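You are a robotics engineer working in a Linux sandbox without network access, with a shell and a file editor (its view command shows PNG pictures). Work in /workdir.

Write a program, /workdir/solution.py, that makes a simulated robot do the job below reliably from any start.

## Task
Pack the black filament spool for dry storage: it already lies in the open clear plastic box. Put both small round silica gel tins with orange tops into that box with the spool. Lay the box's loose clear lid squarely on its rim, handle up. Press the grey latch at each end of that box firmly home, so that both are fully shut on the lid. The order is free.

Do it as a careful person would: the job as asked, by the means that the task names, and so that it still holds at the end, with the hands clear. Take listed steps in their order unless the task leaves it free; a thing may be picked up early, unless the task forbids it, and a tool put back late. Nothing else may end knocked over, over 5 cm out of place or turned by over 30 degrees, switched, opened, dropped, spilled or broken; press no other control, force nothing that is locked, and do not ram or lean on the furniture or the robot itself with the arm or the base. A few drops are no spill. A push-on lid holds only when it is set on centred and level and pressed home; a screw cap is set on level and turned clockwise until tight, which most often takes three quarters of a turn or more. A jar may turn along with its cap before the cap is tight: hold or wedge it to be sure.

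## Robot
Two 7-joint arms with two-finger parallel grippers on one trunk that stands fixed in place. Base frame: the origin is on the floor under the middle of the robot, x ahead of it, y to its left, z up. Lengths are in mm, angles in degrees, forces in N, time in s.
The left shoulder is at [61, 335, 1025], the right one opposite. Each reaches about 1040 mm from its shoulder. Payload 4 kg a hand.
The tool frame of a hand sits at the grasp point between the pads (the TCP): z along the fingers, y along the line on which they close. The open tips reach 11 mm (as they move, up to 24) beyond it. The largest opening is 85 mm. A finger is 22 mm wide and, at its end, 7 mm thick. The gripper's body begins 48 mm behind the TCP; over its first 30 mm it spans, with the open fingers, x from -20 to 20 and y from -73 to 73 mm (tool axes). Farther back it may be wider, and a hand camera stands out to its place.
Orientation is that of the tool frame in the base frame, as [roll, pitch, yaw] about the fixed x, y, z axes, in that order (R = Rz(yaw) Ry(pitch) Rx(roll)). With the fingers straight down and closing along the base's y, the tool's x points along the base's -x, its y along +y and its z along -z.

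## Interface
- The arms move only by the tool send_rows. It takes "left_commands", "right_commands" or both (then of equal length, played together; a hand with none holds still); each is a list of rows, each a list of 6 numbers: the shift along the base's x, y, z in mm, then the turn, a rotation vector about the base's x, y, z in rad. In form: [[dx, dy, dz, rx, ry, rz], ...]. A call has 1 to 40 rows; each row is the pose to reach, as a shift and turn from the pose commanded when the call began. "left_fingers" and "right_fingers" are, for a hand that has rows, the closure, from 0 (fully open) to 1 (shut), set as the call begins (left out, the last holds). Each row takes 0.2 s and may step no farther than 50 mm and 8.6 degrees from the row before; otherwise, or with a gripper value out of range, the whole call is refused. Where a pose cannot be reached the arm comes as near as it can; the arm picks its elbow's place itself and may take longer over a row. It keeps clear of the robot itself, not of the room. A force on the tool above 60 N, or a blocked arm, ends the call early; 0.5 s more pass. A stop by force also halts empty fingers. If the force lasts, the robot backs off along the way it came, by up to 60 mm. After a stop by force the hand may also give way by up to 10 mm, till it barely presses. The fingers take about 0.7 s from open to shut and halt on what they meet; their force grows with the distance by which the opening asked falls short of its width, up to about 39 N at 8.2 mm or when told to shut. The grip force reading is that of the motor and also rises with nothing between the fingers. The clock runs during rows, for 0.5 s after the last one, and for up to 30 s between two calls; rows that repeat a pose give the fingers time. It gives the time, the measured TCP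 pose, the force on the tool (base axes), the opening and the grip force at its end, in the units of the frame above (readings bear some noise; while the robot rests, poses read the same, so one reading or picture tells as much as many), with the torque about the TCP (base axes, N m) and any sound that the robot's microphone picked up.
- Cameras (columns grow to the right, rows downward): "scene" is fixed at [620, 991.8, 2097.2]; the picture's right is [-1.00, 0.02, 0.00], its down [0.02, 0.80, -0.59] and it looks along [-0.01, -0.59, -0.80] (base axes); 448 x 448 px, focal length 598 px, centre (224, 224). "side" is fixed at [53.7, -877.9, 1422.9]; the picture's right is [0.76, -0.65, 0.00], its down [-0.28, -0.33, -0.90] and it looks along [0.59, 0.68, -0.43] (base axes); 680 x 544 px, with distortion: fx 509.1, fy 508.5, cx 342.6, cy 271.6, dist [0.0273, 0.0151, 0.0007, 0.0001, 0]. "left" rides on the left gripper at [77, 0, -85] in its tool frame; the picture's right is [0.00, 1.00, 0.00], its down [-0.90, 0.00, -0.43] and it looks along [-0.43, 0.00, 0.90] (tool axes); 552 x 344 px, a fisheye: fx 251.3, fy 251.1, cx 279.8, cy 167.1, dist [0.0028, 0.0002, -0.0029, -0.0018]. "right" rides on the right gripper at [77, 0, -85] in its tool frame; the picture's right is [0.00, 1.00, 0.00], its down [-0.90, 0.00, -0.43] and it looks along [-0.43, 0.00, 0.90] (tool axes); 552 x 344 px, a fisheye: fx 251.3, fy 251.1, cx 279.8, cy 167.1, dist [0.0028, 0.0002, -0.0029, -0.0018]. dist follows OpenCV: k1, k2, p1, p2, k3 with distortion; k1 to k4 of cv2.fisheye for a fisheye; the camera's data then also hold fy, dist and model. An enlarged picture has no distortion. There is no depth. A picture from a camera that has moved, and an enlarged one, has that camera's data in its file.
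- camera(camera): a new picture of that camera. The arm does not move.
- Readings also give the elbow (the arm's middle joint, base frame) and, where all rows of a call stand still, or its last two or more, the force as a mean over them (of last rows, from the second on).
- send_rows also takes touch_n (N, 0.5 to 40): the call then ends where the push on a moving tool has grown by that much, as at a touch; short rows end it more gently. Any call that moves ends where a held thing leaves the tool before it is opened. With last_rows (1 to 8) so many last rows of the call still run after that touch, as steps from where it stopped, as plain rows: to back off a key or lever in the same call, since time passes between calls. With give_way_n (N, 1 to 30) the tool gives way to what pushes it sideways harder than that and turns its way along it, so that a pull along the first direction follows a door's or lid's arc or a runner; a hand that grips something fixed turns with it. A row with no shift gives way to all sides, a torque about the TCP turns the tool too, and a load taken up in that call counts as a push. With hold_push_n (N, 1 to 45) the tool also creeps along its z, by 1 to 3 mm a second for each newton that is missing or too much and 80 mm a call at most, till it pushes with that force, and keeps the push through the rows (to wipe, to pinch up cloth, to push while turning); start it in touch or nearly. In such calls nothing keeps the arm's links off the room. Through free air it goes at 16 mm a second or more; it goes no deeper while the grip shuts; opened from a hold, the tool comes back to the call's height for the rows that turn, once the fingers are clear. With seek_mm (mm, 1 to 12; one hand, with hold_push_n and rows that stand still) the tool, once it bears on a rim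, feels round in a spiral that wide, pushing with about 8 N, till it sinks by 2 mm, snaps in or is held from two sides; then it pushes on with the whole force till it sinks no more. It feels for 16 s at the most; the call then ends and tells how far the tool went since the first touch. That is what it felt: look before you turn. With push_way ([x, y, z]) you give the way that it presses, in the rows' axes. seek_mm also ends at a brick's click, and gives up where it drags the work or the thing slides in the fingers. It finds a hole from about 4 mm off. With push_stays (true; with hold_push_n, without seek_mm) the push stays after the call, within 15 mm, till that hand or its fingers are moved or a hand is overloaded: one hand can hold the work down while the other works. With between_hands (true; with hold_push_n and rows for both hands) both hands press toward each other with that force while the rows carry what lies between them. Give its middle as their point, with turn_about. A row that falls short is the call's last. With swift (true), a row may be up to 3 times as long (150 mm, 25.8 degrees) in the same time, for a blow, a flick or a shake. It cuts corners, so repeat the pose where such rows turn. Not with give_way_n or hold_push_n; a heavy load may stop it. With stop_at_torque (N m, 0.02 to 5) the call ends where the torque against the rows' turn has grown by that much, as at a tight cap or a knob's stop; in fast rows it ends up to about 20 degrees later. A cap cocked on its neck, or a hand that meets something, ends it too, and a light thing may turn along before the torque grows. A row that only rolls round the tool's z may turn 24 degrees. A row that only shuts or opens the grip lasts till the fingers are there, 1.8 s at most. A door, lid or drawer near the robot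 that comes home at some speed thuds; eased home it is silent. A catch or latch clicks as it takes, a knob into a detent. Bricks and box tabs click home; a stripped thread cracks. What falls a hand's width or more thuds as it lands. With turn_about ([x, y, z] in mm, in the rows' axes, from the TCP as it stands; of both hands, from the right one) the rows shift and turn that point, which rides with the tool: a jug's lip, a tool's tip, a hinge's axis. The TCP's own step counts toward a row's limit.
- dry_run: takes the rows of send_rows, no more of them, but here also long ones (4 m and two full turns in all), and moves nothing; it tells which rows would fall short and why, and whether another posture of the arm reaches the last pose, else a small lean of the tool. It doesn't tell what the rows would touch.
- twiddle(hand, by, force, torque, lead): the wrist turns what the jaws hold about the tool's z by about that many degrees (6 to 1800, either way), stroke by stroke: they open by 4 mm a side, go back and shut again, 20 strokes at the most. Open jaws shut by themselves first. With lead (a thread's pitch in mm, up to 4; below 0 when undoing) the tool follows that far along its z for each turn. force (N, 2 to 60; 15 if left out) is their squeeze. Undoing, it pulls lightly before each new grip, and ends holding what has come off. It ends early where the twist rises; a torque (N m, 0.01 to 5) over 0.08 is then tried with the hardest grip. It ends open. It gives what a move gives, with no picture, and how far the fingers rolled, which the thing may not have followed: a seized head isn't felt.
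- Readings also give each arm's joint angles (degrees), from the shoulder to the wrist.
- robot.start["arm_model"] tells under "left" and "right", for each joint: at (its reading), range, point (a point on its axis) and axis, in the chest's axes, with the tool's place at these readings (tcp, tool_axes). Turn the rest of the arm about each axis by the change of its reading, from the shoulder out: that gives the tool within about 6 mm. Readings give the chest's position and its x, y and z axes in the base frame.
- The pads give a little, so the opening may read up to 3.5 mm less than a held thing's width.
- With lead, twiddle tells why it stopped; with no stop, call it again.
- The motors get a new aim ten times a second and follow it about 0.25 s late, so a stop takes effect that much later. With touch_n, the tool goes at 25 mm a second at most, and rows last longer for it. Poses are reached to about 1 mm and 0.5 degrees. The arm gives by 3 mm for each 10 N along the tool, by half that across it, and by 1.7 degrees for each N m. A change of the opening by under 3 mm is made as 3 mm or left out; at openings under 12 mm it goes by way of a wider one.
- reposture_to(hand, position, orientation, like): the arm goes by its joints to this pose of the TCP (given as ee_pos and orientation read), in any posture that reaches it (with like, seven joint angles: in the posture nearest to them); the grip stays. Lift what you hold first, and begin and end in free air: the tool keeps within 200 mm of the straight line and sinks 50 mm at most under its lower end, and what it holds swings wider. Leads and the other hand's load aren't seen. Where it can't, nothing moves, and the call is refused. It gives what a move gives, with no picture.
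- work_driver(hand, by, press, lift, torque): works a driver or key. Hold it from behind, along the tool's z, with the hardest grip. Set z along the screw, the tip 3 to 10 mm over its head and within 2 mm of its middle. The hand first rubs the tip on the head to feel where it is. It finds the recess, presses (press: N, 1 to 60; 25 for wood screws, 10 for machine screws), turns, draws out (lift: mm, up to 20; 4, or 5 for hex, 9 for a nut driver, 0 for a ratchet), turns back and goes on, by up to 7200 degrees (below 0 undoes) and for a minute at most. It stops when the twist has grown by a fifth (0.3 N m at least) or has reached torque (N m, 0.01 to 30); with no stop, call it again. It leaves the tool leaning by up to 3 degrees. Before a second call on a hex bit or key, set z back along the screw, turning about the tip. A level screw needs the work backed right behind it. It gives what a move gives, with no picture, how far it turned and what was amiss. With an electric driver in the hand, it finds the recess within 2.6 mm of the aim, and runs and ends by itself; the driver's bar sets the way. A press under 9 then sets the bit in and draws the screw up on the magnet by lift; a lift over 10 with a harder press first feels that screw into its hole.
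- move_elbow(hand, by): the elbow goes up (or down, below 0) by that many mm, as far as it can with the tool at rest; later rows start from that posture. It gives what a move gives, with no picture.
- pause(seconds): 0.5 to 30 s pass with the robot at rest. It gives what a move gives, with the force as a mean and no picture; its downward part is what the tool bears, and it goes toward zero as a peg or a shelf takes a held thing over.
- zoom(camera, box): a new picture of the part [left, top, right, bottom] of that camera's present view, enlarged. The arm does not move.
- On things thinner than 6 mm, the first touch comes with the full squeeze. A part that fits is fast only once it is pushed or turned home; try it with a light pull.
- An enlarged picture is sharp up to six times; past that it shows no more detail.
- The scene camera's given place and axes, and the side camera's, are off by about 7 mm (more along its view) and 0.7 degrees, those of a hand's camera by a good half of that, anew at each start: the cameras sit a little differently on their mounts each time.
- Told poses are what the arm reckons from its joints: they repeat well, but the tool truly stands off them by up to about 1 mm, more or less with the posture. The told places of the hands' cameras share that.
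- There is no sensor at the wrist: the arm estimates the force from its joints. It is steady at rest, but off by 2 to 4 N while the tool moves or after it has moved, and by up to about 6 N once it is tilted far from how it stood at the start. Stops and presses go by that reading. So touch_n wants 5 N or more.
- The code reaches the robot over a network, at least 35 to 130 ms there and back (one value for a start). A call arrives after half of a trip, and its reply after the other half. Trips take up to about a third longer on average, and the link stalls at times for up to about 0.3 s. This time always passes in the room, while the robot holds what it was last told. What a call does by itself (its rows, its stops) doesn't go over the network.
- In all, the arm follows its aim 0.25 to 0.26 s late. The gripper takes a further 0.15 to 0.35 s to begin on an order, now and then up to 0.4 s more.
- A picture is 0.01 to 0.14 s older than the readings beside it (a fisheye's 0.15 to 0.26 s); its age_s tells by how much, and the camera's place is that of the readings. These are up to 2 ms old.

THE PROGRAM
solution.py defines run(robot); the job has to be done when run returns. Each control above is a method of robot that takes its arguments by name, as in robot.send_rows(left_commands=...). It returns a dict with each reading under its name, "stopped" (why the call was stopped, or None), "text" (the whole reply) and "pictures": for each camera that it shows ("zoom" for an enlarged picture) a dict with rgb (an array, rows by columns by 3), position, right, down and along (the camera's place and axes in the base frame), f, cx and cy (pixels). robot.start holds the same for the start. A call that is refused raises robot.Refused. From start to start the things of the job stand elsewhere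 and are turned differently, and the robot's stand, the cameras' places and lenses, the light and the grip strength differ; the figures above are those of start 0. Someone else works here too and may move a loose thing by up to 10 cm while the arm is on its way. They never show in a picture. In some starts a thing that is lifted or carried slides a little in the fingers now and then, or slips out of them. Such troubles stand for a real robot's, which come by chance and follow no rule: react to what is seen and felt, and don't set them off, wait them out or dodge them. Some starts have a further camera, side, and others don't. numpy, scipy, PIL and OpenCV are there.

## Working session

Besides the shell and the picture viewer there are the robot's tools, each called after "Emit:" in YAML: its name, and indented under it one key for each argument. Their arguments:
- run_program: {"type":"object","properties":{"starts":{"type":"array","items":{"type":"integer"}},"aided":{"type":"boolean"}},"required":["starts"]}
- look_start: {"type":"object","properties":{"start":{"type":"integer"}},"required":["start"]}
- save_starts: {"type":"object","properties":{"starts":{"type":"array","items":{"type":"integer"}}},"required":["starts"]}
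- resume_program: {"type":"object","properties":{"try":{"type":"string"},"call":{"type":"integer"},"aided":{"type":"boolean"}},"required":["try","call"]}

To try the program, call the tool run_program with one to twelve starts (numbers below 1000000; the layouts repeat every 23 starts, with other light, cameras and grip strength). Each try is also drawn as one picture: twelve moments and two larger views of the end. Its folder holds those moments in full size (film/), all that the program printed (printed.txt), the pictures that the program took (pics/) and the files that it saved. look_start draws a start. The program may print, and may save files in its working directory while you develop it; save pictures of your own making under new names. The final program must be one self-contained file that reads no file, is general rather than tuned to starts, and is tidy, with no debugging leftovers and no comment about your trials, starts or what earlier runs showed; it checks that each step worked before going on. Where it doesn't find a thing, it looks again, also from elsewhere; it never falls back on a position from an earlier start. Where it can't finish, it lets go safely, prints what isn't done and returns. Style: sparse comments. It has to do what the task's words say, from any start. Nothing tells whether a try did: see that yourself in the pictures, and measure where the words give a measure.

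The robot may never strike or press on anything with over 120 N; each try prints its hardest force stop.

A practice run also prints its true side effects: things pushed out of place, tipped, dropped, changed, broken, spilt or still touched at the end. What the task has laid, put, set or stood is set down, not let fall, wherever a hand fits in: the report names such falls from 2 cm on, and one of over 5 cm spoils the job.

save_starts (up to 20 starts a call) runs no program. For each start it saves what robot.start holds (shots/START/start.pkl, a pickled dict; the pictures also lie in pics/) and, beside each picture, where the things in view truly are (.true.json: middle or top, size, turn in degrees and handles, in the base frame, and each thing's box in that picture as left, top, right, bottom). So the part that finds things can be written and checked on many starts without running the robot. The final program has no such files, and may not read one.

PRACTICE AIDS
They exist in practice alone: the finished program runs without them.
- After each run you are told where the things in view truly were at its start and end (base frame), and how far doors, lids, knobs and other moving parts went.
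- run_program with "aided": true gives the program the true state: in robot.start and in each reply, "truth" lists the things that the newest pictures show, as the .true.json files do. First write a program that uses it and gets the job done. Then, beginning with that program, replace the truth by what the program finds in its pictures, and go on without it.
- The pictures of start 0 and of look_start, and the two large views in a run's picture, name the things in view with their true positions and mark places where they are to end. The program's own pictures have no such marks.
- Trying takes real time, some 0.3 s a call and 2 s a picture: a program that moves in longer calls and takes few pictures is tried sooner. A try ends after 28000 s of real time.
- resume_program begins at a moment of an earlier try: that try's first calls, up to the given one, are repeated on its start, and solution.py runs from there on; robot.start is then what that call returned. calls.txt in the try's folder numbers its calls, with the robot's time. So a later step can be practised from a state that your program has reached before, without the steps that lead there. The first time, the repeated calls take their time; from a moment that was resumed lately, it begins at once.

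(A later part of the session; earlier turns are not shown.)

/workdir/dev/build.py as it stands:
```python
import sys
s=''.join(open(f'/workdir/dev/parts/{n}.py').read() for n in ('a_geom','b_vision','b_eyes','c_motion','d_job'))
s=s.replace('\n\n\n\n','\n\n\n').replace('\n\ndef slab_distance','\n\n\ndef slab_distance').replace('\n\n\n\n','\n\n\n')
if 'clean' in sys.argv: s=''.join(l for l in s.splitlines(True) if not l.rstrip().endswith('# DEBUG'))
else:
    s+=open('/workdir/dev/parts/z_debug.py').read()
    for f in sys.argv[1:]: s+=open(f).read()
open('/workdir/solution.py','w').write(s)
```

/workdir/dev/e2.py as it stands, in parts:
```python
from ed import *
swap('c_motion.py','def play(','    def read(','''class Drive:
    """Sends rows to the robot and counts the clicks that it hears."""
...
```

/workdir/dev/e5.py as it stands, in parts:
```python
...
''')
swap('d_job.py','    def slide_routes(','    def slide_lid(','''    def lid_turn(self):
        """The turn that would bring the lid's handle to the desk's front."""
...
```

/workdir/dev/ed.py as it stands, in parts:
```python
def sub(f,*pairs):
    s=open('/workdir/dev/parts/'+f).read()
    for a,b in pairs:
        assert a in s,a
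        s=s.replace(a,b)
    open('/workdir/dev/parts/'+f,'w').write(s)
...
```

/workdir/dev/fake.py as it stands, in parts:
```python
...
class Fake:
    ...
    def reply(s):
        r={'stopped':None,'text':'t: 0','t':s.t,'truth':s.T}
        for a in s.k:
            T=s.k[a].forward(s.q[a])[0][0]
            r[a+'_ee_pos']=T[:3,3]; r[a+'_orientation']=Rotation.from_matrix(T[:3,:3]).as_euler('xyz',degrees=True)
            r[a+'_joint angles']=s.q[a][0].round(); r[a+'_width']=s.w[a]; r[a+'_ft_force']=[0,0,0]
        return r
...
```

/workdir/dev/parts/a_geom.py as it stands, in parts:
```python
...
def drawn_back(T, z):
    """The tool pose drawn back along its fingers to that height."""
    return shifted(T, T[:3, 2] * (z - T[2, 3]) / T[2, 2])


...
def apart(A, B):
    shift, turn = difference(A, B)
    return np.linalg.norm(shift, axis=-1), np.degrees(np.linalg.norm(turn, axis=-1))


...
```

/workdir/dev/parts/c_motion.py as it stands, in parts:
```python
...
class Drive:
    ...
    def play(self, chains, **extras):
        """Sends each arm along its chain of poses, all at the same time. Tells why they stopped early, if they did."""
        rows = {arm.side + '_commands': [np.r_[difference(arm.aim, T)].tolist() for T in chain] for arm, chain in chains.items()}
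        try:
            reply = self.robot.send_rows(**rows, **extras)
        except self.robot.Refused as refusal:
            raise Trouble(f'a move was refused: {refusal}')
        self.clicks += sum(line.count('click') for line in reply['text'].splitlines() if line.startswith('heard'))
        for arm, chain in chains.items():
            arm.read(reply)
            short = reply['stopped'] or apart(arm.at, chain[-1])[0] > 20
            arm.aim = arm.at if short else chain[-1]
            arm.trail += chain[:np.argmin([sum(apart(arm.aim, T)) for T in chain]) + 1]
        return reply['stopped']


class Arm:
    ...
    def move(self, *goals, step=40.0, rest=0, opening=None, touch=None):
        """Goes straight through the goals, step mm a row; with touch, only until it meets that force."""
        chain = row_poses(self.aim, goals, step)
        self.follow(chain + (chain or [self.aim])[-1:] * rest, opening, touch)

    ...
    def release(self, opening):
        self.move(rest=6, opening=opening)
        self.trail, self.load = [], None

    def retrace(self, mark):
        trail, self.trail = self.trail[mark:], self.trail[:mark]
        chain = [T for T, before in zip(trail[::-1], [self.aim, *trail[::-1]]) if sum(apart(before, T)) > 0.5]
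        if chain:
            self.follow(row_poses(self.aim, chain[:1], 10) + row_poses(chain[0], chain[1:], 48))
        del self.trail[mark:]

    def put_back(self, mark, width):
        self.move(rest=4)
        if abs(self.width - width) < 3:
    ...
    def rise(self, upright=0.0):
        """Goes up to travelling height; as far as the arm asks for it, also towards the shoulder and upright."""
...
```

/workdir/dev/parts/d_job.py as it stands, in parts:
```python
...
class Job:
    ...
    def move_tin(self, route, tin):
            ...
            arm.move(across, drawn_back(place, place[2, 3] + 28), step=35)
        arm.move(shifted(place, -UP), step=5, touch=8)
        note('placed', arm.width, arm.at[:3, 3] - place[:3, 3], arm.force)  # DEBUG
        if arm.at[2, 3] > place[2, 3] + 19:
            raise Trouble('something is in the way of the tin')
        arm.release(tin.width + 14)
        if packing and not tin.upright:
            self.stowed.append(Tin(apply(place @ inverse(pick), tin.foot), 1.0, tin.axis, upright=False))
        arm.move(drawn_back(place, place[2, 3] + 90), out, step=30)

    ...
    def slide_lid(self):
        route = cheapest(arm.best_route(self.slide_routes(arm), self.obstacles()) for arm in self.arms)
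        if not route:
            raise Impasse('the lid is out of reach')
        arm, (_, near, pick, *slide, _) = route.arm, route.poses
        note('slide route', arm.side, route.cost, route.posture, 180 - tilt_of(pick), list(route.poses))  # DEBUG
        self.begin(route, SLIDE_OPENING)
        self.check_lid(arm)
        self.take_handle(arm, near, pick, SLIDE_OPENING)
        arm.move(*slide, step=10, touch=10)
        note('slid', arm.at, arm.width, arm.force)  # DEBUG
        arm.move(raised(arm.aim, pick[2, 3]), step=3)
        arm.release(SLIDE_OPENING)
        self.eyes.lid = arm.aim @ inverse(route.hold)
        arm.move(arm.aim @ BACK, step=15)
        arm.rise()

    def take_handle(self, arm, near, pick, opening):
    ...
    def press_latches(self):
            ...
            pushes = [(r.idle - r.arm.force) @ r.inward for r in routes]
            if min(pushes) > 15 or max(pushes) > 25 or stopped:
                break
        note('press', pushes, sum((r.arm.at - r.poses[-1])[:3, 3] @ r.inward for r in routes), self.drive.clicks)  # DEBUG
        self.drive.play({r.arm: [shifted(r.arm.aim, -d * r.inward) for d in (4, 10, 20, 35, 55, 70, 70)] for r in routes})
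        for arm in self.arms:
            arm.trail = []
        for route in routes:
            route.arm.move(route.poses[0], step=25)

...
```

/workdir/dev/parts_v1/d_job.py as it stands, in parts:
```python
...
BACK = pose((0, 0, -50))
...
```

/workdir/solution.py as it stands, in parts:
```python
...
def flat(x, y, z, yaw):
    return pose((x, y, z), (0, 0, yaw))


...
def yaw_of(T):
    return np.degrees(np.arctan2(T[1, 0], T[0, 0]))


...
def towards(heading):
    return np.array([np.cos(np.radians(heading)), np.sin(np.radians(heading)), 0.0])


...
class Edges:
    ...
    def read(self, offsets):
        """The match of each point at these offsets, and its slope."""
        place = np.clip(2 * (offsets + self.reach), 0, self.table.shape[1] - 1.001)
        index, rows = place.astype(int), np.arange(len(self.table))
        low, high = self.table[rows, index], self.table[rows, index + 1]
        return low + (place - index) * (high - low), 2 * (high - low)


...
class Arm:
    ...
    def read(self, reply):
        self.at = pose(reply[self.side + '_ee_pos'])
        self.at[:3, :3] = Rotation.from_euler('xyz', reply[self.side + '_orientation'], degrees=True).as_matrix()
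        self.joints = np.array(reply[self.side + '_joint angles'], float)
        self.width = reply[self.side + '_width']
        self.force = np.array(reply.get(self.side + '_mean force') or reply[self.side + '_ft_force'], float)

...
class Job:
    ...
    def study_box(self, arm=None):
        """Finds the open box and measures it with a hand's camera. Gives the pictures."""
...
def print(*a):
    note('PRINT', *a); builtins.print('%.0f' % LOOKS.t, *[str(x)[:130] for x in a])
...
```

```bash
cd /workdir/dev; cat parts/b_vision.py; cat ed.py; cat brief.py
```

```text
GREY = np.float32([99.5, 94, 103])
ON_A_PLANE, ON_A_RIM = (100, 100, 0.001, 0.001, 0.001, 30), (100, 100, 3, 0.7, 0.7, 30)
NUDGES = [pose(*(0.01 * unit).reshape(2, 3)) for unit in np.eye(6)]


def block(x, y, z, frame=np.eye(4), opaque=False):
    """A block from its ranges in a frame: its pose, its half size and whether it is opaque."""
    low, high = np.array([x, y, z], float).T
    return frame @ pose((low + high) / 2), abs(high - low) / 2, opaque


def latch_blocks(end, angle):
    frame = latch_frame(end, angle)
    return [block((-LATCH_HALF, LATCH_HALF), (-3, 1), (-2, 53), frame, True),
            block((-LATCH_HALF, LATCH_HALF), (-3, 16), (49, 53), frame, True),
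            block((-60, 60), (-12, -3), (44, 48), frame, True)]


def box_blocks(angles):
    (x, y), z = BOX_HALF - 1.2, (RIM - 6, RIM - 1)
    bars = [block((s * x, s * (x - 8.5)), (-y, y), z) for s in (-1, 1)]
    bars += [block((-x, x), (s * y, s * (y - 8.5)), z) for s in (-1, 1)]
    return bars + [b for end in (-1, 1) for b in latch_blocks(end, angles[end])]


def handle_blocks():
    y = (HANDLE_Y - 4, HANDLE_Y + 4)
    return [block((-40, 40), y, (HANDLE_Z - 3, HANDLE_Z + 3))] + [block((s * 45, s * 53), y, (LID_TOP, 36)) for s in (-1, 1)]


def lid_blocks():
    (x, y), blocks = LID_HALF, []
    for s in (-1, 1):
        blocks += [block((s * 156, s * 170.3), (-212, 212), (16, 21)), block((-x, x), (s * 199, s * 212.5), (17, 22)),
                   block((-x, x), (s * (y - 3.5), s * y), (2, LID_TOP))]
        blocks += [block((s * (x - 6), s * x), (t * 212, t * y), (2, LID_TOP)) for t in (-1, 1)]
    return blocks


def crosses(eye, points, blocks):
    """Whether the sight line to each point meets one of the blocks: before the point, and anywhere."""
    before, anywhere = np.zeros((2, len(points)), bool)
    for frame, half, _ in blocks:
        start = apply(inverse(frame), eye)
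        way = apply(inverse(frame), points) - start + 1e-9
        ends = np.stack([(-half - start) / way, (half - start) / way])
        enter, leave = ends.min(0).max(1), ends.max(0).min(1)
        anywhere |= enter < leave
        before |= (enter < leave) & (enter < 1)
    return before, anywhere


def silhouette(blocks, eye, spacing=8.0):
    """Points on the blocks' outlines as seen from the eye: place, direction, way inward and opacity."""
    parts = []
    for frame, half, opaque in blocks:
        local = apply(inverse(frame), eye)
        for axis, first, second in itertools.product(range(3), (-1, 1), (-1, 1)):
            corner = half * np.roll([0, first, second], axis)
            if half[axis] >= spacing and (local * corner > corner ** 2).sum() == 1:
                count = int(2 * half[axis] / spacing)
                along = (np.arange(count) - (count - 1) / 2)[:, None] * spacing * frame[:3, axis]
                inward = -frame[:3, :3] @ corner / np.linalg.norm(corner)
                parts.append(np.c_[apply(frame, corner) + along, np.tile([*frame[:3, axis], *inward, opaque], (count, 1))])
    points, ways, inward, opaque = np.split(np.concatenate(parts), [3, 6, 9], axis=1)
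    opaque = opaque[:, 0] > 0
    sight = points - eye
    outward = np.cross(ways, sight)
    outward *= -np.sign((outward * inward).sum(1, keepdims=True)) / np.linalg.norm(outward, axis=1, keepdims=True)
    before, anywhere = crosses(eye, points + 1.5 * outward, [b for b in blocks if b[2]])
    shown = ~np.where(opaque, anywhere, before)
    return points[shown], ways[shown], -outward[shown], opaque[shown]


class Mount:
    """How a camera sits off its told place: shift and turn, with what is expected of them and how firmly."""

    def __init__(self, shift, turn):
        self.offset, self.expected = np.zeros((2, 6))
        self.firmness = np.diag(np.repeat([shift, turn], 3) ** -2.0) * 5

    def use_fingers(self, view):
        """Takes in where the light strips on the open fingers lie in a hand camera's picture."""
        for side in (-1, 1):
            strip = np.array([11, side * 46.2, -8.6])
            y, z = np.meshgrid(np.arange(-88, 89) / 4, np.arange(-168, 169) / 4)
            pixels = view.pixels(apply(inverse(CAMERA), strip + np.stack([0 * y, y, z], -1)))
            patch = sample(view.light, pixels)

            def edge(size, axis, inside, outside):
                mean = cv2.blur(patch, size)
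                return np.sqrt(np.maximum(0, np.roll(mean, inside, axis) - np.roll(mean, outside, axis)))

            score = sum(edge((7, 131), 1, 7 * s, 16 * s) + 0.6 * edge((17, 7), 0, 65 * s, 75 * s) for s in (-1, 1))
            score = cv2.GaussianBlur(score, (0, 0), 1.5)[80:-80, 20:-20]
            if score.max() > 1.5:
                seen = pixels[80:-80, 20:-20].reshape(-1, 2)[score.argmax()]
                told, *moved = (view.pixels(apply(inverse(CAMERA @ N), strip)) for N in [np.eye(4), *NUDGES])
                slopes = 100 * (np.array(moved) - told)
                firmness = self.firmness + 30 * slopes @ slopes.T
                self.expected = np.linalg.solve(firmness, self.firmness @ self.expected + 30 * slopes @ (seen - told))
                self.offset, self.firmness = self.expected, firmness


class View:
    """A picture with its camera. Clear plastic shows as a pull towards grey, a latch as a light patch."""

    def __init__(self, picture, mount, opening=None):
        self.picture, self.mount = picture, mount
        self.told = np.eye(4)
        self.told[:3] = np.array([picture[k] for k in ('right', 'down', 'along', 'position')], float).T
        self.free = np.zeros(picture['rgb'].shape[:2], np.uint8)
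        self.free[3:-3, 3:-3] = 1
        if picture.get('model') == 'fisheye':
            rows, columns = np.indices(self.free.shape)
            self.free[np.hypot(columns - picture['cx'], rows - picture['cy']) > 1.06 * picture['f']] = 0
        if opening is not None:
            for *centre, radius in hand_balls(opening):
                place = apply(inverse(CAMERA), centre)
                if place[2] > 20:
                    size = picture['f'] * np.arcsin(min(1.0, (radius + 4) / np.linalg.norm(place)))
                    cv2.circle(self.free, tuple(int(v) for v in self.pixels(place)), int(size), 0, -1)
        rgb = cv2.GaussianBlur(picture['rgb'].astype(np.float32), (0, 0), 0.7)
        self.rgb = rgb * np.float32(85 / max(np.median(rgb.mean(-1)[self.free > 0]), 5))
        tint = self.rgb - GREY
        tint -= 0.2 * tint.mean(-1, keepdims=True)
        self.veil = -np.log(np.linalg.norm(tint, axis=-1) + 12)
        self.light = np.log(self.rgb.min(-1) + 15)
        self.orange = (self.rgb[..., 0] - self.rgb[..., 2]) / (self.rgb[..., 0] + self.rgb[..., 2] + 30)

    @property
    def pose(self):
        return self.told @ pose(*self.mount.offset.reshape(2, 3))

    def pixels(self, local):
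        """Where points that are given in the camera's frame lie in the picture."""
        picture, (x, y, z) = self.picture, np.moveaxis(local, -1, 0)
        if picture.get('model') == 'fisheye':
            radius = np.hypot(x, y) + 1e-9
            angle = np.minimum(np.arctan2(radius, z), 1.5)
            scale = angle * np.polyval([*picture['dist'][::-1], 1], angle ** 2) / radius
            x, y = x * scale, y * scale
        else:
            x, y = np.clip(np.array([x, y]) / np.maximum(z, 1), -1.5, 1.5)
            if picture.get('dist') is not None:
                (k1, k2, p1, p2, k3), r2 = picture['dist'], np.minimum(x * x + y * y, 1)
                gain = 1 + r2 * (k1 + r2 * (k2 + r2 * k3))
                x, y = x * gain + 2 * p1 * x * y + p2 * (r2 + 2 * x * x), y * gain + 2 * p2 * x * y + p1 * (r2 + 2 * y * y)
        return np.stack([picture['cx'] + picture['f'] * x, picture['cy'] + picture.get('fy', picture['f']) * y], -1) - 0.5

    def project(self, points):
        return self.pixels(apply(inverse(self.pose), points))


def sample(image, pixels):
    pixels = pixels.astype(np.float32)
    grid = pixels.reshape(len(pixels), -1, 2)
    return cv2.remap(image, grid, None, cv2.INTER_LINEAR).reshape(pixels.shape[:-1] + image.shape[2:])


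class Edges:
    """How well a thing's outlines meet the edges in a view, for small changes of the thing's and the camera's pose."""

    def __init__(self, view, blocks, at, blur, reach):
        to_camera = inverse(view.pose) @ at
        points, ways, inward, opaque = silhouette(blocks, inverse(to_camera)[:3, 3])
        local = apply(to_camera, points)
        pixels = view.pixels(local)
        tangents = view.pixels(apply(to_camera, points + ways)) - pixels
        normals = tangents[:, ::-1] * (1, -1) / (np.linalg.norm(tangents, axis=1, keepdims=True) + 1e-9)
        normals *= np.sign((normals * (view.pixels(apply(to_camera, points + inward)) - pixels)).sum(1, keepdims=True))
        offsets = np.arange(-reach, reach + 0.1, 0.5)
        grid = (pixels[:, None, None] + np.array([-3, -1, 1, 3])[:, None, None] * tangents[:, None, None]
                + offsets[:, None] * normals[:, None, None])
        values = np.where(opaque[:, None], sample(view.light, grid).mean(1), sample(view.veil, grid).mean(1))
        steps = gaussian_filter1d(values, 2 * blur, order=1, mode='nearest') * 5 * blur
        free = minimum_filter1d(sample(view.free, pixels[:, None] + offsets[:, None] * normals[:, None]), 7, mode='nearest')
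        weights = np.where(opaque, 2.0, 1.0) * np.minimum(1, 2.5 * np.linalg.norm(tangents, axis=1))
        self.table = steps / np.hypot(steps, 0.3) * free * weights[:, None]
        self.weights, self.reach, self.pixels = weights * free[:, len(offsets) // 2], reach, pixels
        moved = [apply(to_camera @ N, points) for N in NUDGES] + [apply(inverse(N), local) for N in NUDGES]
        self.slopes = 100 * ((view.pixels(np.array(moved)) - pixels) * normals).sum(-1).T

    def read(self, offsets):
        """The match of each point at these offsets, and its slope."""
        place = np.clip(2 * (offsets + self.reach), 0, self.table.shape[1] - 1.001)
        index, rows = place.astype(int), np.arange(len(self.table))
        low, high = self.table[rows, index], self.table[rows, index + 1]
        return low + (place - index) * (high - low), 2 * (high - low)


def match(view, blocks, at, least=100.0):
    """The share of the outlines in view that meets edges; it counts for less where under least of them is in view."""
    edges = Edges(view, blocks, at, 1.0, 5)
    return edges.table[:, 10].sum() / max(edges.weights.sum(), least)


def snap(views, blocks, at, span, turn):
    """The pose with the best match among shifts of up to span and turns of up to turn."""
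    shifts = np.linspace(-span, span, 2 * int(span / 3) + 1)
    grid = np.array(list(itertools.product(shifts, shifts, np.linspace(-turn, turn, 2 * int(turn / 0.8) + 1))))
    scores = 0
    for view in views:
        edges = Edges(view, blocks, at, 1.5, 30)
        scores = scores + edges.read(grid @ edges.slopes[:, [0, 1, 5]].T)[0].sum(1)
    x, y, yaw = grid[np.argmax(scores)]
    return at @ flat(x, y, 0, yaw)


def refine(views, blocks, at, play=ON_A_PLANE, calibrate=False):
    """Fits the thing's pose within its play; with calibrate, also the mount of the camera that took the views."""
    mount, strain = views[0].mount, np.zeros(12)
    firmness = block_diag(np.diag(np.array(play) ** -2.0), mount.firmness if calibrate else 1e9 * np.eye(6))
    strain[6:] = (mount.offset - mount.expected) * calibrate
    for blur in (2.0, 1.2, 0.8):
        edges, change = [Edges(view, blocks, at, blur, 10) for view in views], np.zeros(12)
        curvature = firmness + sum(e.slopes.T * e.weights @ e.slopes for e in edges) / (2 * blur ** 2)
        for _ in range(20):
            pull = sum(e.read(e.slopes @ change)[1] @ e.slopes for e in edges)
            change += np.linalg.solve(curvature, pull - firmness @ (strain + change))
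        strain += change
        at = at @ pose(change[:3], change[3:6])
        mount.offset = mount.offset + change[6:] * calibrate
    return at


def plan_view(view, image, centre, half, step):
    """The image as it lies on the level plane through centre, x along the columns; also what of it is in view."""
    line = np.arange(-(half // step), half // step + 1) * step
    points = np.stack(np.broadcast_arrays(line, line[:, None], 0.0), -1) + centre
    pixels = view.project(points)
    return sample(image, pixels), sample(view.free, pixels) > 0, points


def search(view, blocks, z, level, centre, half, yaws=range(0, 180, 2)):
    """Likely poses at height z of a thing that is much alike at both ends and has its main outline at that level."""
    step, size, fields = 4.0, 85, []
    centre = np.array([*centre[:2], level])
    for image in (view.veil, view.light):
        plan, free, points = plan_view(view, image, centre, half + size * step, step)
        slope = np.stack(np.gradient(cv2.GaussianBlur(plan, (0, 0), 0.8))[::-1], -1)
        fields.append(slope / np.hypot(np.linalg.norm(slope, axis=-1, keepdims=True), 0.1) * minimum_filter(free, 5)[..., None])
    fields, eye, scores = np.concatenate(fields, -1).astype(np.float32), view.pose[:3, 3], []
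    for yaw in yaws:
        at = flat(*centre[:2], z, yaw)
        edge, _, inward, opaque = silhouette(blocks, apply(inverse(at), eye))
        rays = apply(at, [edge, edge + inward]) - eye
        edge, inner = ((eye + rays * (level - eye[2]) / rays[..., 2:] - centre) / step)[..., :2]
        columns, rows = np.clip(np.rint(edge).astype(int) + size, 0, 2 * size).T
        kernel = np.zeros((2 * size + 1, 2 * size + 1, 2, 2), np.float32)
        np.add.at(kernel, (rows, columns, opaque.astype(int)),
                  (inner - edge) / np.linalg.norm(inner - edge, axis=1, keepdims=True) * (1 + opaque[:, None]))
        scores.append(cv2.matchTemplate(fields, kernel.reshape(len(kernel), -1, 4), cv2.TM_CCORR))
    best, points = np.argmax(scores, 0), points[size:-size, size:-size]
    return [flat(*points[p][:2], z, yaws[best[p]]) for p in peaks(np.max(scores, 0), 0, 9)[:5]]


def fit(views, blocks, at, span=9.0):
    return refine(views, blocks, snap(views, blocks, at, span, span / 5.5))


def best_match(view, blocks, poses, least=100.0):
    """The best of the likely poses, once fitted, and its match."""
    found = [fit([view], blocks, at, 12) for at in poses]
    return max(((at, match(view, blocks, at, least)) for at in found), key=lambda f: f[1], default=(None, 0.0))


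def ring(inner, outer, step, sectors=1):
    """Averaging kernels for the sectors of a ring."""
    line = np.arange(-(outer // step), outer // step + 1) * step
    radius, sector = np.hypot(line, line[:, None]), (bearing((line, line[:, None])) + 180) * sectors // 360 % sectors
    kernels = [((radius >= inner) & (radius <= outer) & (sector == k)).astype(np.float32) for k in range(sectors)]
    return [k / k.sum() for k in kernels]


def peaks(score, least, spacing):
    rows, columns = np.nonzero((score >= least) & (score == cv2.dilate(score, np.ones((spacing, spacing)))))
    return sorted(zip(rows, columns), key=lambda p: -score[p])


def find_tins(view, centre, half):
    """Orange discs in silver rings at the height of centre: their middles and scores, the best first."""
    plan, free, points = plan_view(view, view.orange, centre, half, 2.0)
    plan = np.where(free, plan, 0.15).astype(np.float32)
    inside = np.min([cv2.filter2D(plan, -1, k) for k in ring(0, 13, 2.0, 4)], 0)
    around = np.sort([cv2.filter2D(plan, -1, k) for k in ring(19, 23, 2.0, 8)], 0)
    score, found = np.where(free, inside - around[-2], 0), []
    for peak in peaks(score, 0.08, 19)[:6]:
        place = points[peak]
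        for _ in range(3):
            patch, _, near = plan_view(view, view.orange, place, 21, 0.5)
            share = np.clip((patch - around[4][peak]) / (inside[peak] - around[4][peak]) * 2 - 0.5, 0, 1)
            share *= np.linalg.norm(near - place, axis=-1) < 20
            place = (near * share[..., None]).sum((0, 1)) / share.sum()
        found.append((place, float(score[peak])))
    return found


def find_overturned(view, centre, half):
    """Silver patches of a tin's size: their middles, their scores and, for one on its edge, the heading of its axis."""
    level, found = view.rgb.mean(-1), []
    hue = np.linalg.norm(view.rgb / (level[..., None] + 1) - GREY / GREY.mean(), axis=-1)
    silver = np.clip(2 - hue / 0.12, 0, 1) * np.clip(level / 25 - 1.5, 0, 1)
    plan, free, points = plan_view(view, silver, centre, half, 2.0)
    plan = np.where(free, plan, 0.5).astype(np.float32)
    around = np.sort([cv2.filter2D(plan, -1, k) for k in ring(30, 36, 2.0, 8)], 0)[-3:].mean(0)
    score = cv2.filter2D(plan, -1, ring(0, 10, 2.0)[0]) - around
    for peak in peaks(score, 0.6, 25):
        place = points[peak]
        for _ in range(3):
            patch, _, near = plan_view(view, silver, place, 30, 1.0)
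            share = (patch * (np.linalg.norm(near - place, axis=-1) < 30)).ravel() ** 2
            place = share @ near.reshape(-1, 3) / share.sum()
        variances, axes = np.linalg.eigh(np.cov(near.reshape(-1, 3)[:, :2].T, aweights=share))
        narrow, wide = np.sqrt(variances)
        note('patch', place[:2], score[peak], narrow, wide, bearing(axes[:, 0]), share.sum() / (4 * np.pi * narrow * wide))  # DEBUG
        if narrow > 4 and 8.5 < wide < 14.2 and share.sum() > 10.5 * narrow * wide:
            found.append((place, float(score[peak]), bearing(axes[:, 0]) if narrow < 0.75 * wide else None))
    return found


def find_spool(view, box):
    """The middle of the darkest disc of the spool's size in the box."""
    plan, free, points = plan_view(view, np.log(view.rgb.max(-1) + 15), apply(box, (0, 0, SPOOL_TOP)), 280, 4.0)
    plan = np.where(free, plan, np.median(plan)).astype(np.float32)
    score = sum(sign * cv2.filter2D(plan, -1, ring(*radii, 4.0)[0]) for sign, radii in ((1, (105, 117)), (-1, (60, 95))))
    fits = np.all(abs(apply(inverse(box), points)[..., :2]) < FLOOR_HALF + 12 - SPOOL_RADIUS, axis=-1)
    return points[fits][score[fits].argmax()]
def sub(f,*pairs):
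    s=open('/workdir/dev/parts/'+f).read()
    for a,b in pairs:
        assert a in s,a
        s=s.replace(a,b)
    open('/workdir/dev/parts/'+f,'w').write(s)
def swap(f,a,b,new):
    s=open('/workdir/dev/parts/'+f).read()
    i=s.index(a); j=s.index(b,i+1) if b else len(s)
    open('/workdir/dev/parts/'+f,'w').write(s[:i]+new+s[j:])
import sys,glob,re
pat=sys.argv[2] if len(sys.argv)>2 else 'PRINT|box fit|lid fit|lid route|tin route|seat|touched|lidded|press|cpu|thud|left the'
for d in sorted(glob.glob(f'/workdir/runs/{sys.argv[1]}*')):
    print('==',d.split('/')[-1])
    for l in open(d+'/log.txt'):
        if re.search(pat,l) and 'look#' not in l or 'look#' in pat and 'look#' in l: print(l.rstrip()[:int(sys.argv[3]) if len(sys.argv)>3 else 135])
```

```bash
cd /workdir; ls runs | tail -8; ls runs/$(ls runs | tail -1); cat dev/e_at.py; head -c 1500 runs/$(ls runs | tail -1)/printed.txt; grep -h -i "reach\|short" runs/*/calls.txt | sed 's/[0-9.]\+/N/g' | sort | uniq -c | sort -rn | head
```

```text
039_start0
039_start10
039_start12
039_start13
039_start9
040_start12
041_start12
042_start12
calls.txt
film
film.png
log.txt
printed.txt
solution.py

def run(robot):
    np.set_printoptions(suppress=True, precision=0, legacy='1.25')
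    d = Drive(robot); R = Arm(d, 'right')
    def odd(r): return [l for l in r['text'].split('\n') if not l.startswith(('left_', 'right_', 'chest', 't:', 'left j', 'right j'))]
    builtins.print(R.at[:3, 3])
    r = robot.send_rows(right_commands=[[10 * k, 0, 20 * k, 0, 0, 0] for k in range(1, 21)])
    builtins.print(r['right_ee_pos'], r['stopped'], odd(r))
    r = robot.send_rows(right_commands=[[-20, 0, -20, 0, 0, 0]] * 3)
    builtins.print(r['right_ee_pos'], r['stopped'], odd(r))
    r = robot.send_rows(right_commands=[[-20, 0, -20, 0, 0, 0]] * 3)
    builtins.print(r['right_ee_pos'], r['stopped'], odd(r))
[ 744. -262. 1090.]
[780.1, -261.9, 1161.6] None ['right hand out of reach, approached as far as the arm can: row 4 (row 4: joint 4 at its end (1 is at the shoulder); short by 9.0 mm and 0.0 degrees)']
[759.9, -261.5, 1142.2] None []
[739.3, -261.5, 1121.7] None []
```

```bash
cd /workdir/dev; python3 brief.py 035 'press|fell short' 150
```

```text
== 035_start112
  329 press [15.8 17.0] -0.07 2
== 035_start113
  404 press [16.5 19.7] -0.26 2
== 035_start114
  334 press [16.4 17.7] -0.86 2
== 035_start115
  366 press [16.9 20.8] 0.34 2
  371 PRINT The right arm fell short of its goal.
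== 035_start116
  362 press [17.5 24.3] 1.49 2
== 035_start117
  342 press [16.1 20.2] -0.71 2
== 035_start118
  335 press [16.1 22.9] -2.31 2
== 035_start119
  300 press [25.7 13.1] 4.9 2
== 035_start120
  325 press [15.4 22.7] -0.26 2
== 035_start121
  336 press [15.9 21.5] -0.78 2
== 035_start122
  394 press [16.6 25.0] -1.11 2
== 035_start123
  398 press [15.0 24.6] -5.3 2
```

```bash
cd /workdir/runs/035_start115; tail -32 calls.txt | cut -c1-260; tail -12 log.txt | cut -c1-250
```

```text
122 311.0 s send_rows
123 311.1 s camera
124 320.7 s reposture_to
125 322.1 s send_rows
126 322.2 s camera
127 329.5 s reposture_to
128 331.9 s send_rows
129 336.2 s send_rows
130 336.3 s camera
131 339.0 s send_rows
132 341.2 s send_rows
133 342.9 s send_rows
134 345.4 s send_rows
135 349.4 s send_rows
136 353.4 s send_rows
137 354.6 s send_rows
138 355.8 s send_rows
139 357.0 s send_rows
140 358.2 s send_rows
141 359.4 s send_rows
142 360.7 s send_rows
143 361.9 s send_rows
144 363.1 s send_rows
145 364.3 s send_rows
146 365.5 s send_rows
147 367.5 s send_rows
148 369.5 s send_rows
149 371.3 s send_rows
150 373.1 s send_rows
151 375.2 s send_rows
152 377.4 s send_rows
153 378.9 s send_rows
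  311 view right [799 103 980] -30 [<634.6 100.9 1230.7 |0.7> 21.0 [55 41.0 25.1 27.4 9.1 81 -38.8]]
  322 look#36 call 126 study_closed_box.views right
  322 lid on box <798.9 102.9 740.0 |0.1> <3.3 0.6 225.6 |0.7> 1.13 0.82 0.53 6.6 {-1: 70, 1: 70}
  322 latch route left 39.1 [-2.76 55 71 64 -106 97 94]
  332 latch route right 10.4 None
  336 look#37 call 130 press_latches.follow_box scene
  336 follow 0.69 0.69 2.39
  349   >> call 135 ['heard: click'] None
  353   >> call 136 ['heard: click'] None
  366 press [16.9 20.8] 0.34 2
  371 PRINT The right arm fell short of its goal.
  379 cpu 47.2
```

```bash
cd /workdir/dev; cp -r parts parts_v4; python3 - <<'E'
from ed import *
sub('c_motion.py',
("""            short = reply['stopped'] or apart(arm.at, chain[-1])[0] > 20
""","""            short = reply['stopped'] or f'{arm.side} hand out of reach' in reply['text']
"""),
("""        self.trail, self.load = [], None

    def retrace(self, mark):""","""        self.trail, self.load = [], None

    def leave(self, *goals, step):
        \"\"\"Goes out through the goals and up, keeping no trail that would lead back in.\"\"\"
        try:
            self.move(*goals, step=step)
            self.rise()
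        finally:
            self.trail = []

    def retrace(self, mark):"""))
sub('d_job.py',
("arm.move(drawn_back(place, place[2, 3] + 90), out, step=30)","arm.leave(drawn_back(place, place[2, 3] + 90), out, step=30)"),
("""        arm.move(arm.aim @ BACK, step=15)
        arm.rise()
""","""        arm.leave(arm.aim @ BACK, step=15)
"""),
("route.arm.move(route.poses[0], step=25)","route.arm.leave(route.poses[0], step=25)"))
E
grep -n "leave\|\.rise(" parts/*.py; cat e_lidmove.py; cat e_spill.py; ls
```

```text
parts/b_vision.py:49:        enter, leave = ends.min(0).max(1), ends.max(0).min(1)
parts/b_vision.py:50:        anywhere |= enter < leave
parts/b_vision.py:51:        before |= (enter < leave) & (enter < 1)
parts/c_motion.py:244:    def leave(self, *goals, step):
parts/c_motion.py:248:            self.rise()
parts/c_motion.py:267:        """Puts back what the hand still holds, lets go, and leaves by the way it came."""
parts/c_motion.py:290:                self.rise(upright + 0.5)
parts/c_motion.py:321:        self.rise()
parts/d_job.py:250:        arm.leave(drawn_back(place, place[2, 3] + 90), out, step=30)
parts/d_job.py:333:        arm.leave(arm.aim @ BACK, step=15)
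parts/d_job.py:402:        arm.leave(arm.aim @ BACK, step=15)
parts/d_job.py:501:            route.arm.leave(route.poses[0], step=25)

plain_take = Job.take_handle
DONE = []
def take_handle(self, arm, near, pick, opening):
    if not DONE:
        DONE.append(1)
        rng = np.random.default_rng(int(self.drive.robot.start['pictures']['scene']['rgb'].sum()))
        d, a = rng.choice([28, 35, 45, 70]), rng.uniform(0, 360)
        lid = self.eyes.lid
        M = lid @ flat(*(d * towards(a))[:2], 0, rng.uniform(-5, 5)) @ inverse(lid)
        print('offset', (inverse(lid) @ M @ lid)[:2, 3].round())
        near, pick = M @ near, M @ pick
    plain_take(self, arm, near, pick, opening)
Job.take_handle = take_handle
def run(robot, whole=run):
    Job.pack_tins = lambda self: bool(self.study_box())
    whole(robot)
def plain_take(self, arm, near, pick, opening):
    arm.move(shifted(near, 40 * UP))
    arm.move(near, step=8, touch=12, rest=2)
    v = self.eyes.look(arm.side, arm.width)
    note('NEAR', handle_clarity([v], self.eyes.lid), match(v, lid_blocks(), self.eyes.lid, 100), [handle_clarity([v], self.eyes.lid @ flat(x, y, 0, 0)) for x, y in ((30, 0), (-30, 0), (0, 30), (0, -30))], self.eyes.lid)
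    arm.move(pick, step=8, touch=12, rest=1)
    if apart(arm.at, pick)[0] > 6:
        raise Trouble('the fingers met something on their way to the handle')
    arm.grasp(HANDLE_WIDTH, opening, HANDLE_WIDTH)

SPILLS = [0]
def SPILL(job, arm, route, tin):
    if not job.eyes.in_box(route.poses[-2][:3, 3]) or SPILLS[0] >= NSPILL or job.depth(tin.foot) < 70: return
    SPILLS[0] += 1
    T = shifted(arm.aim, 35 * UP)
    lean = 180 - tilt_of(T)
    if tin.axis is None:
        G = T @ pose(turn=(0, -(65 if lean < 15 else 60) * (1 if lean < 15 else -1), 0))
        a, b = (T @ pose(turn=(0, s * 62, 0)) for s in (1, -1))
        G = min((a, b), key=lambda G: G[2, 2] - 0.002 * hand_clearance(G[None], 50, job.obstacles())[0])
    else:
        G = max((T @ pose(turn=(s * 50, 0, 0)) for s in (1, -1)), key=lambda G: hand_clearance(G[None], 50, job.obstacles())[0])
    note('SPILL', T, G, 180 - tilt_of(G))
    try:
        arm.move(T, G, step=25, rest=2)
    except Trouble as t:
        note('spill', t)
    arm.follow([arm.aim] * 5, opening=74)
    arm.move(shifted(arm.aim, 60 * UP)); arm.move(shifted(T, 80 * UP)); arm.load = None; arm.trail = [route.poses[0]]
    raise Trouble('spilled')
NSPILL = 2
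def run(robot, whole=run):
    Job.close_box = lambda self: True
    whole(robot)
brief.py
build.py
callof.py
common.py
data.py
e1.py
e2.py
e3.py
e4.py
e5.py
e_at.py
e_lever.py
e_lidmove.py
e_rev.py
e_seat.py
e_slip.py
e_spill.py
ed.py
exp.sh
fake.py
full.py
h_j6.py
h_lid.py
h_lid2.py
h_t5.py
h_tin.py
h_tin2.py
h_tin3.py
h_tin4.py
h_tin5.py
harness.py
kin.py
lib0.py
log.txt
looks.json
looks.py
m.png
m1.png
m_left_0.png
m_left_1.png
m_right_0.png
m_right_1.png
m_scene_0.png
m_scene_1.png
m_side_0.png
m_side_1.png
meas.py
mont.py
mounts_fit.pkl
mounts_tin.pkl
o0.txt
o1.txt
ov.py
parts
parts_aided
parts_v1
parts_v2
parts_v3
parts_v4
sino.py
t_c0.py
t_c1.py
t_c2.py
t_fing.py
t_fing2.py
t_grey.py
t_h1.py
t_h2.py
t_ik.py
t_ik2.py
t_l1.py
t_l2.py
t_l3.py
t_l4.py
t_l5.py
t_l6.py
t_l7.py
t_l8.py
t_l9.py
t_latchpic.py
t_lay.py
t_mount.py
t_plan.py
t_s1.py
t_s2.py
t_shape.py
t_tin.py
t_tin2.py
t_tin3.py
t_tin4.py
t_tin5.py
t_tin6.py
t_v1.py
t_v2.py
t_v3.py
tomo.py
tri.py
vlib.py
```

```bash
cd /workdir/dev; cat > e_ride.py <<'E'

DONE = []
SEED = []
def SPOIL():
    if DONE: return np.eye(4)
    DONE.append(1)
    rng = np.random.default_rng(SEED[0])
    d, a = rng.choice([18, 24, 32, 45]), rng.uniform(0, 360)
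    M = flat(*(d * towards(a))[:2], 0, rng.uniform(-4, 4))
    print('spoil', M[:2, 3].round(), round(yaw_of(M), 1))
    return M
def run(robot, whole=run):
    SEED.append(int(robot.start['pictures']['scene']['rgb'].sum()))
    Job.pack_tins = lambda self: bool(self.study_box())
    whole(robot)
E
python3 build.py e_ride.py; python3 -c "import ast;ast.parse(open('/workdir/solution.py').read())"
```

```text
(no output)
```

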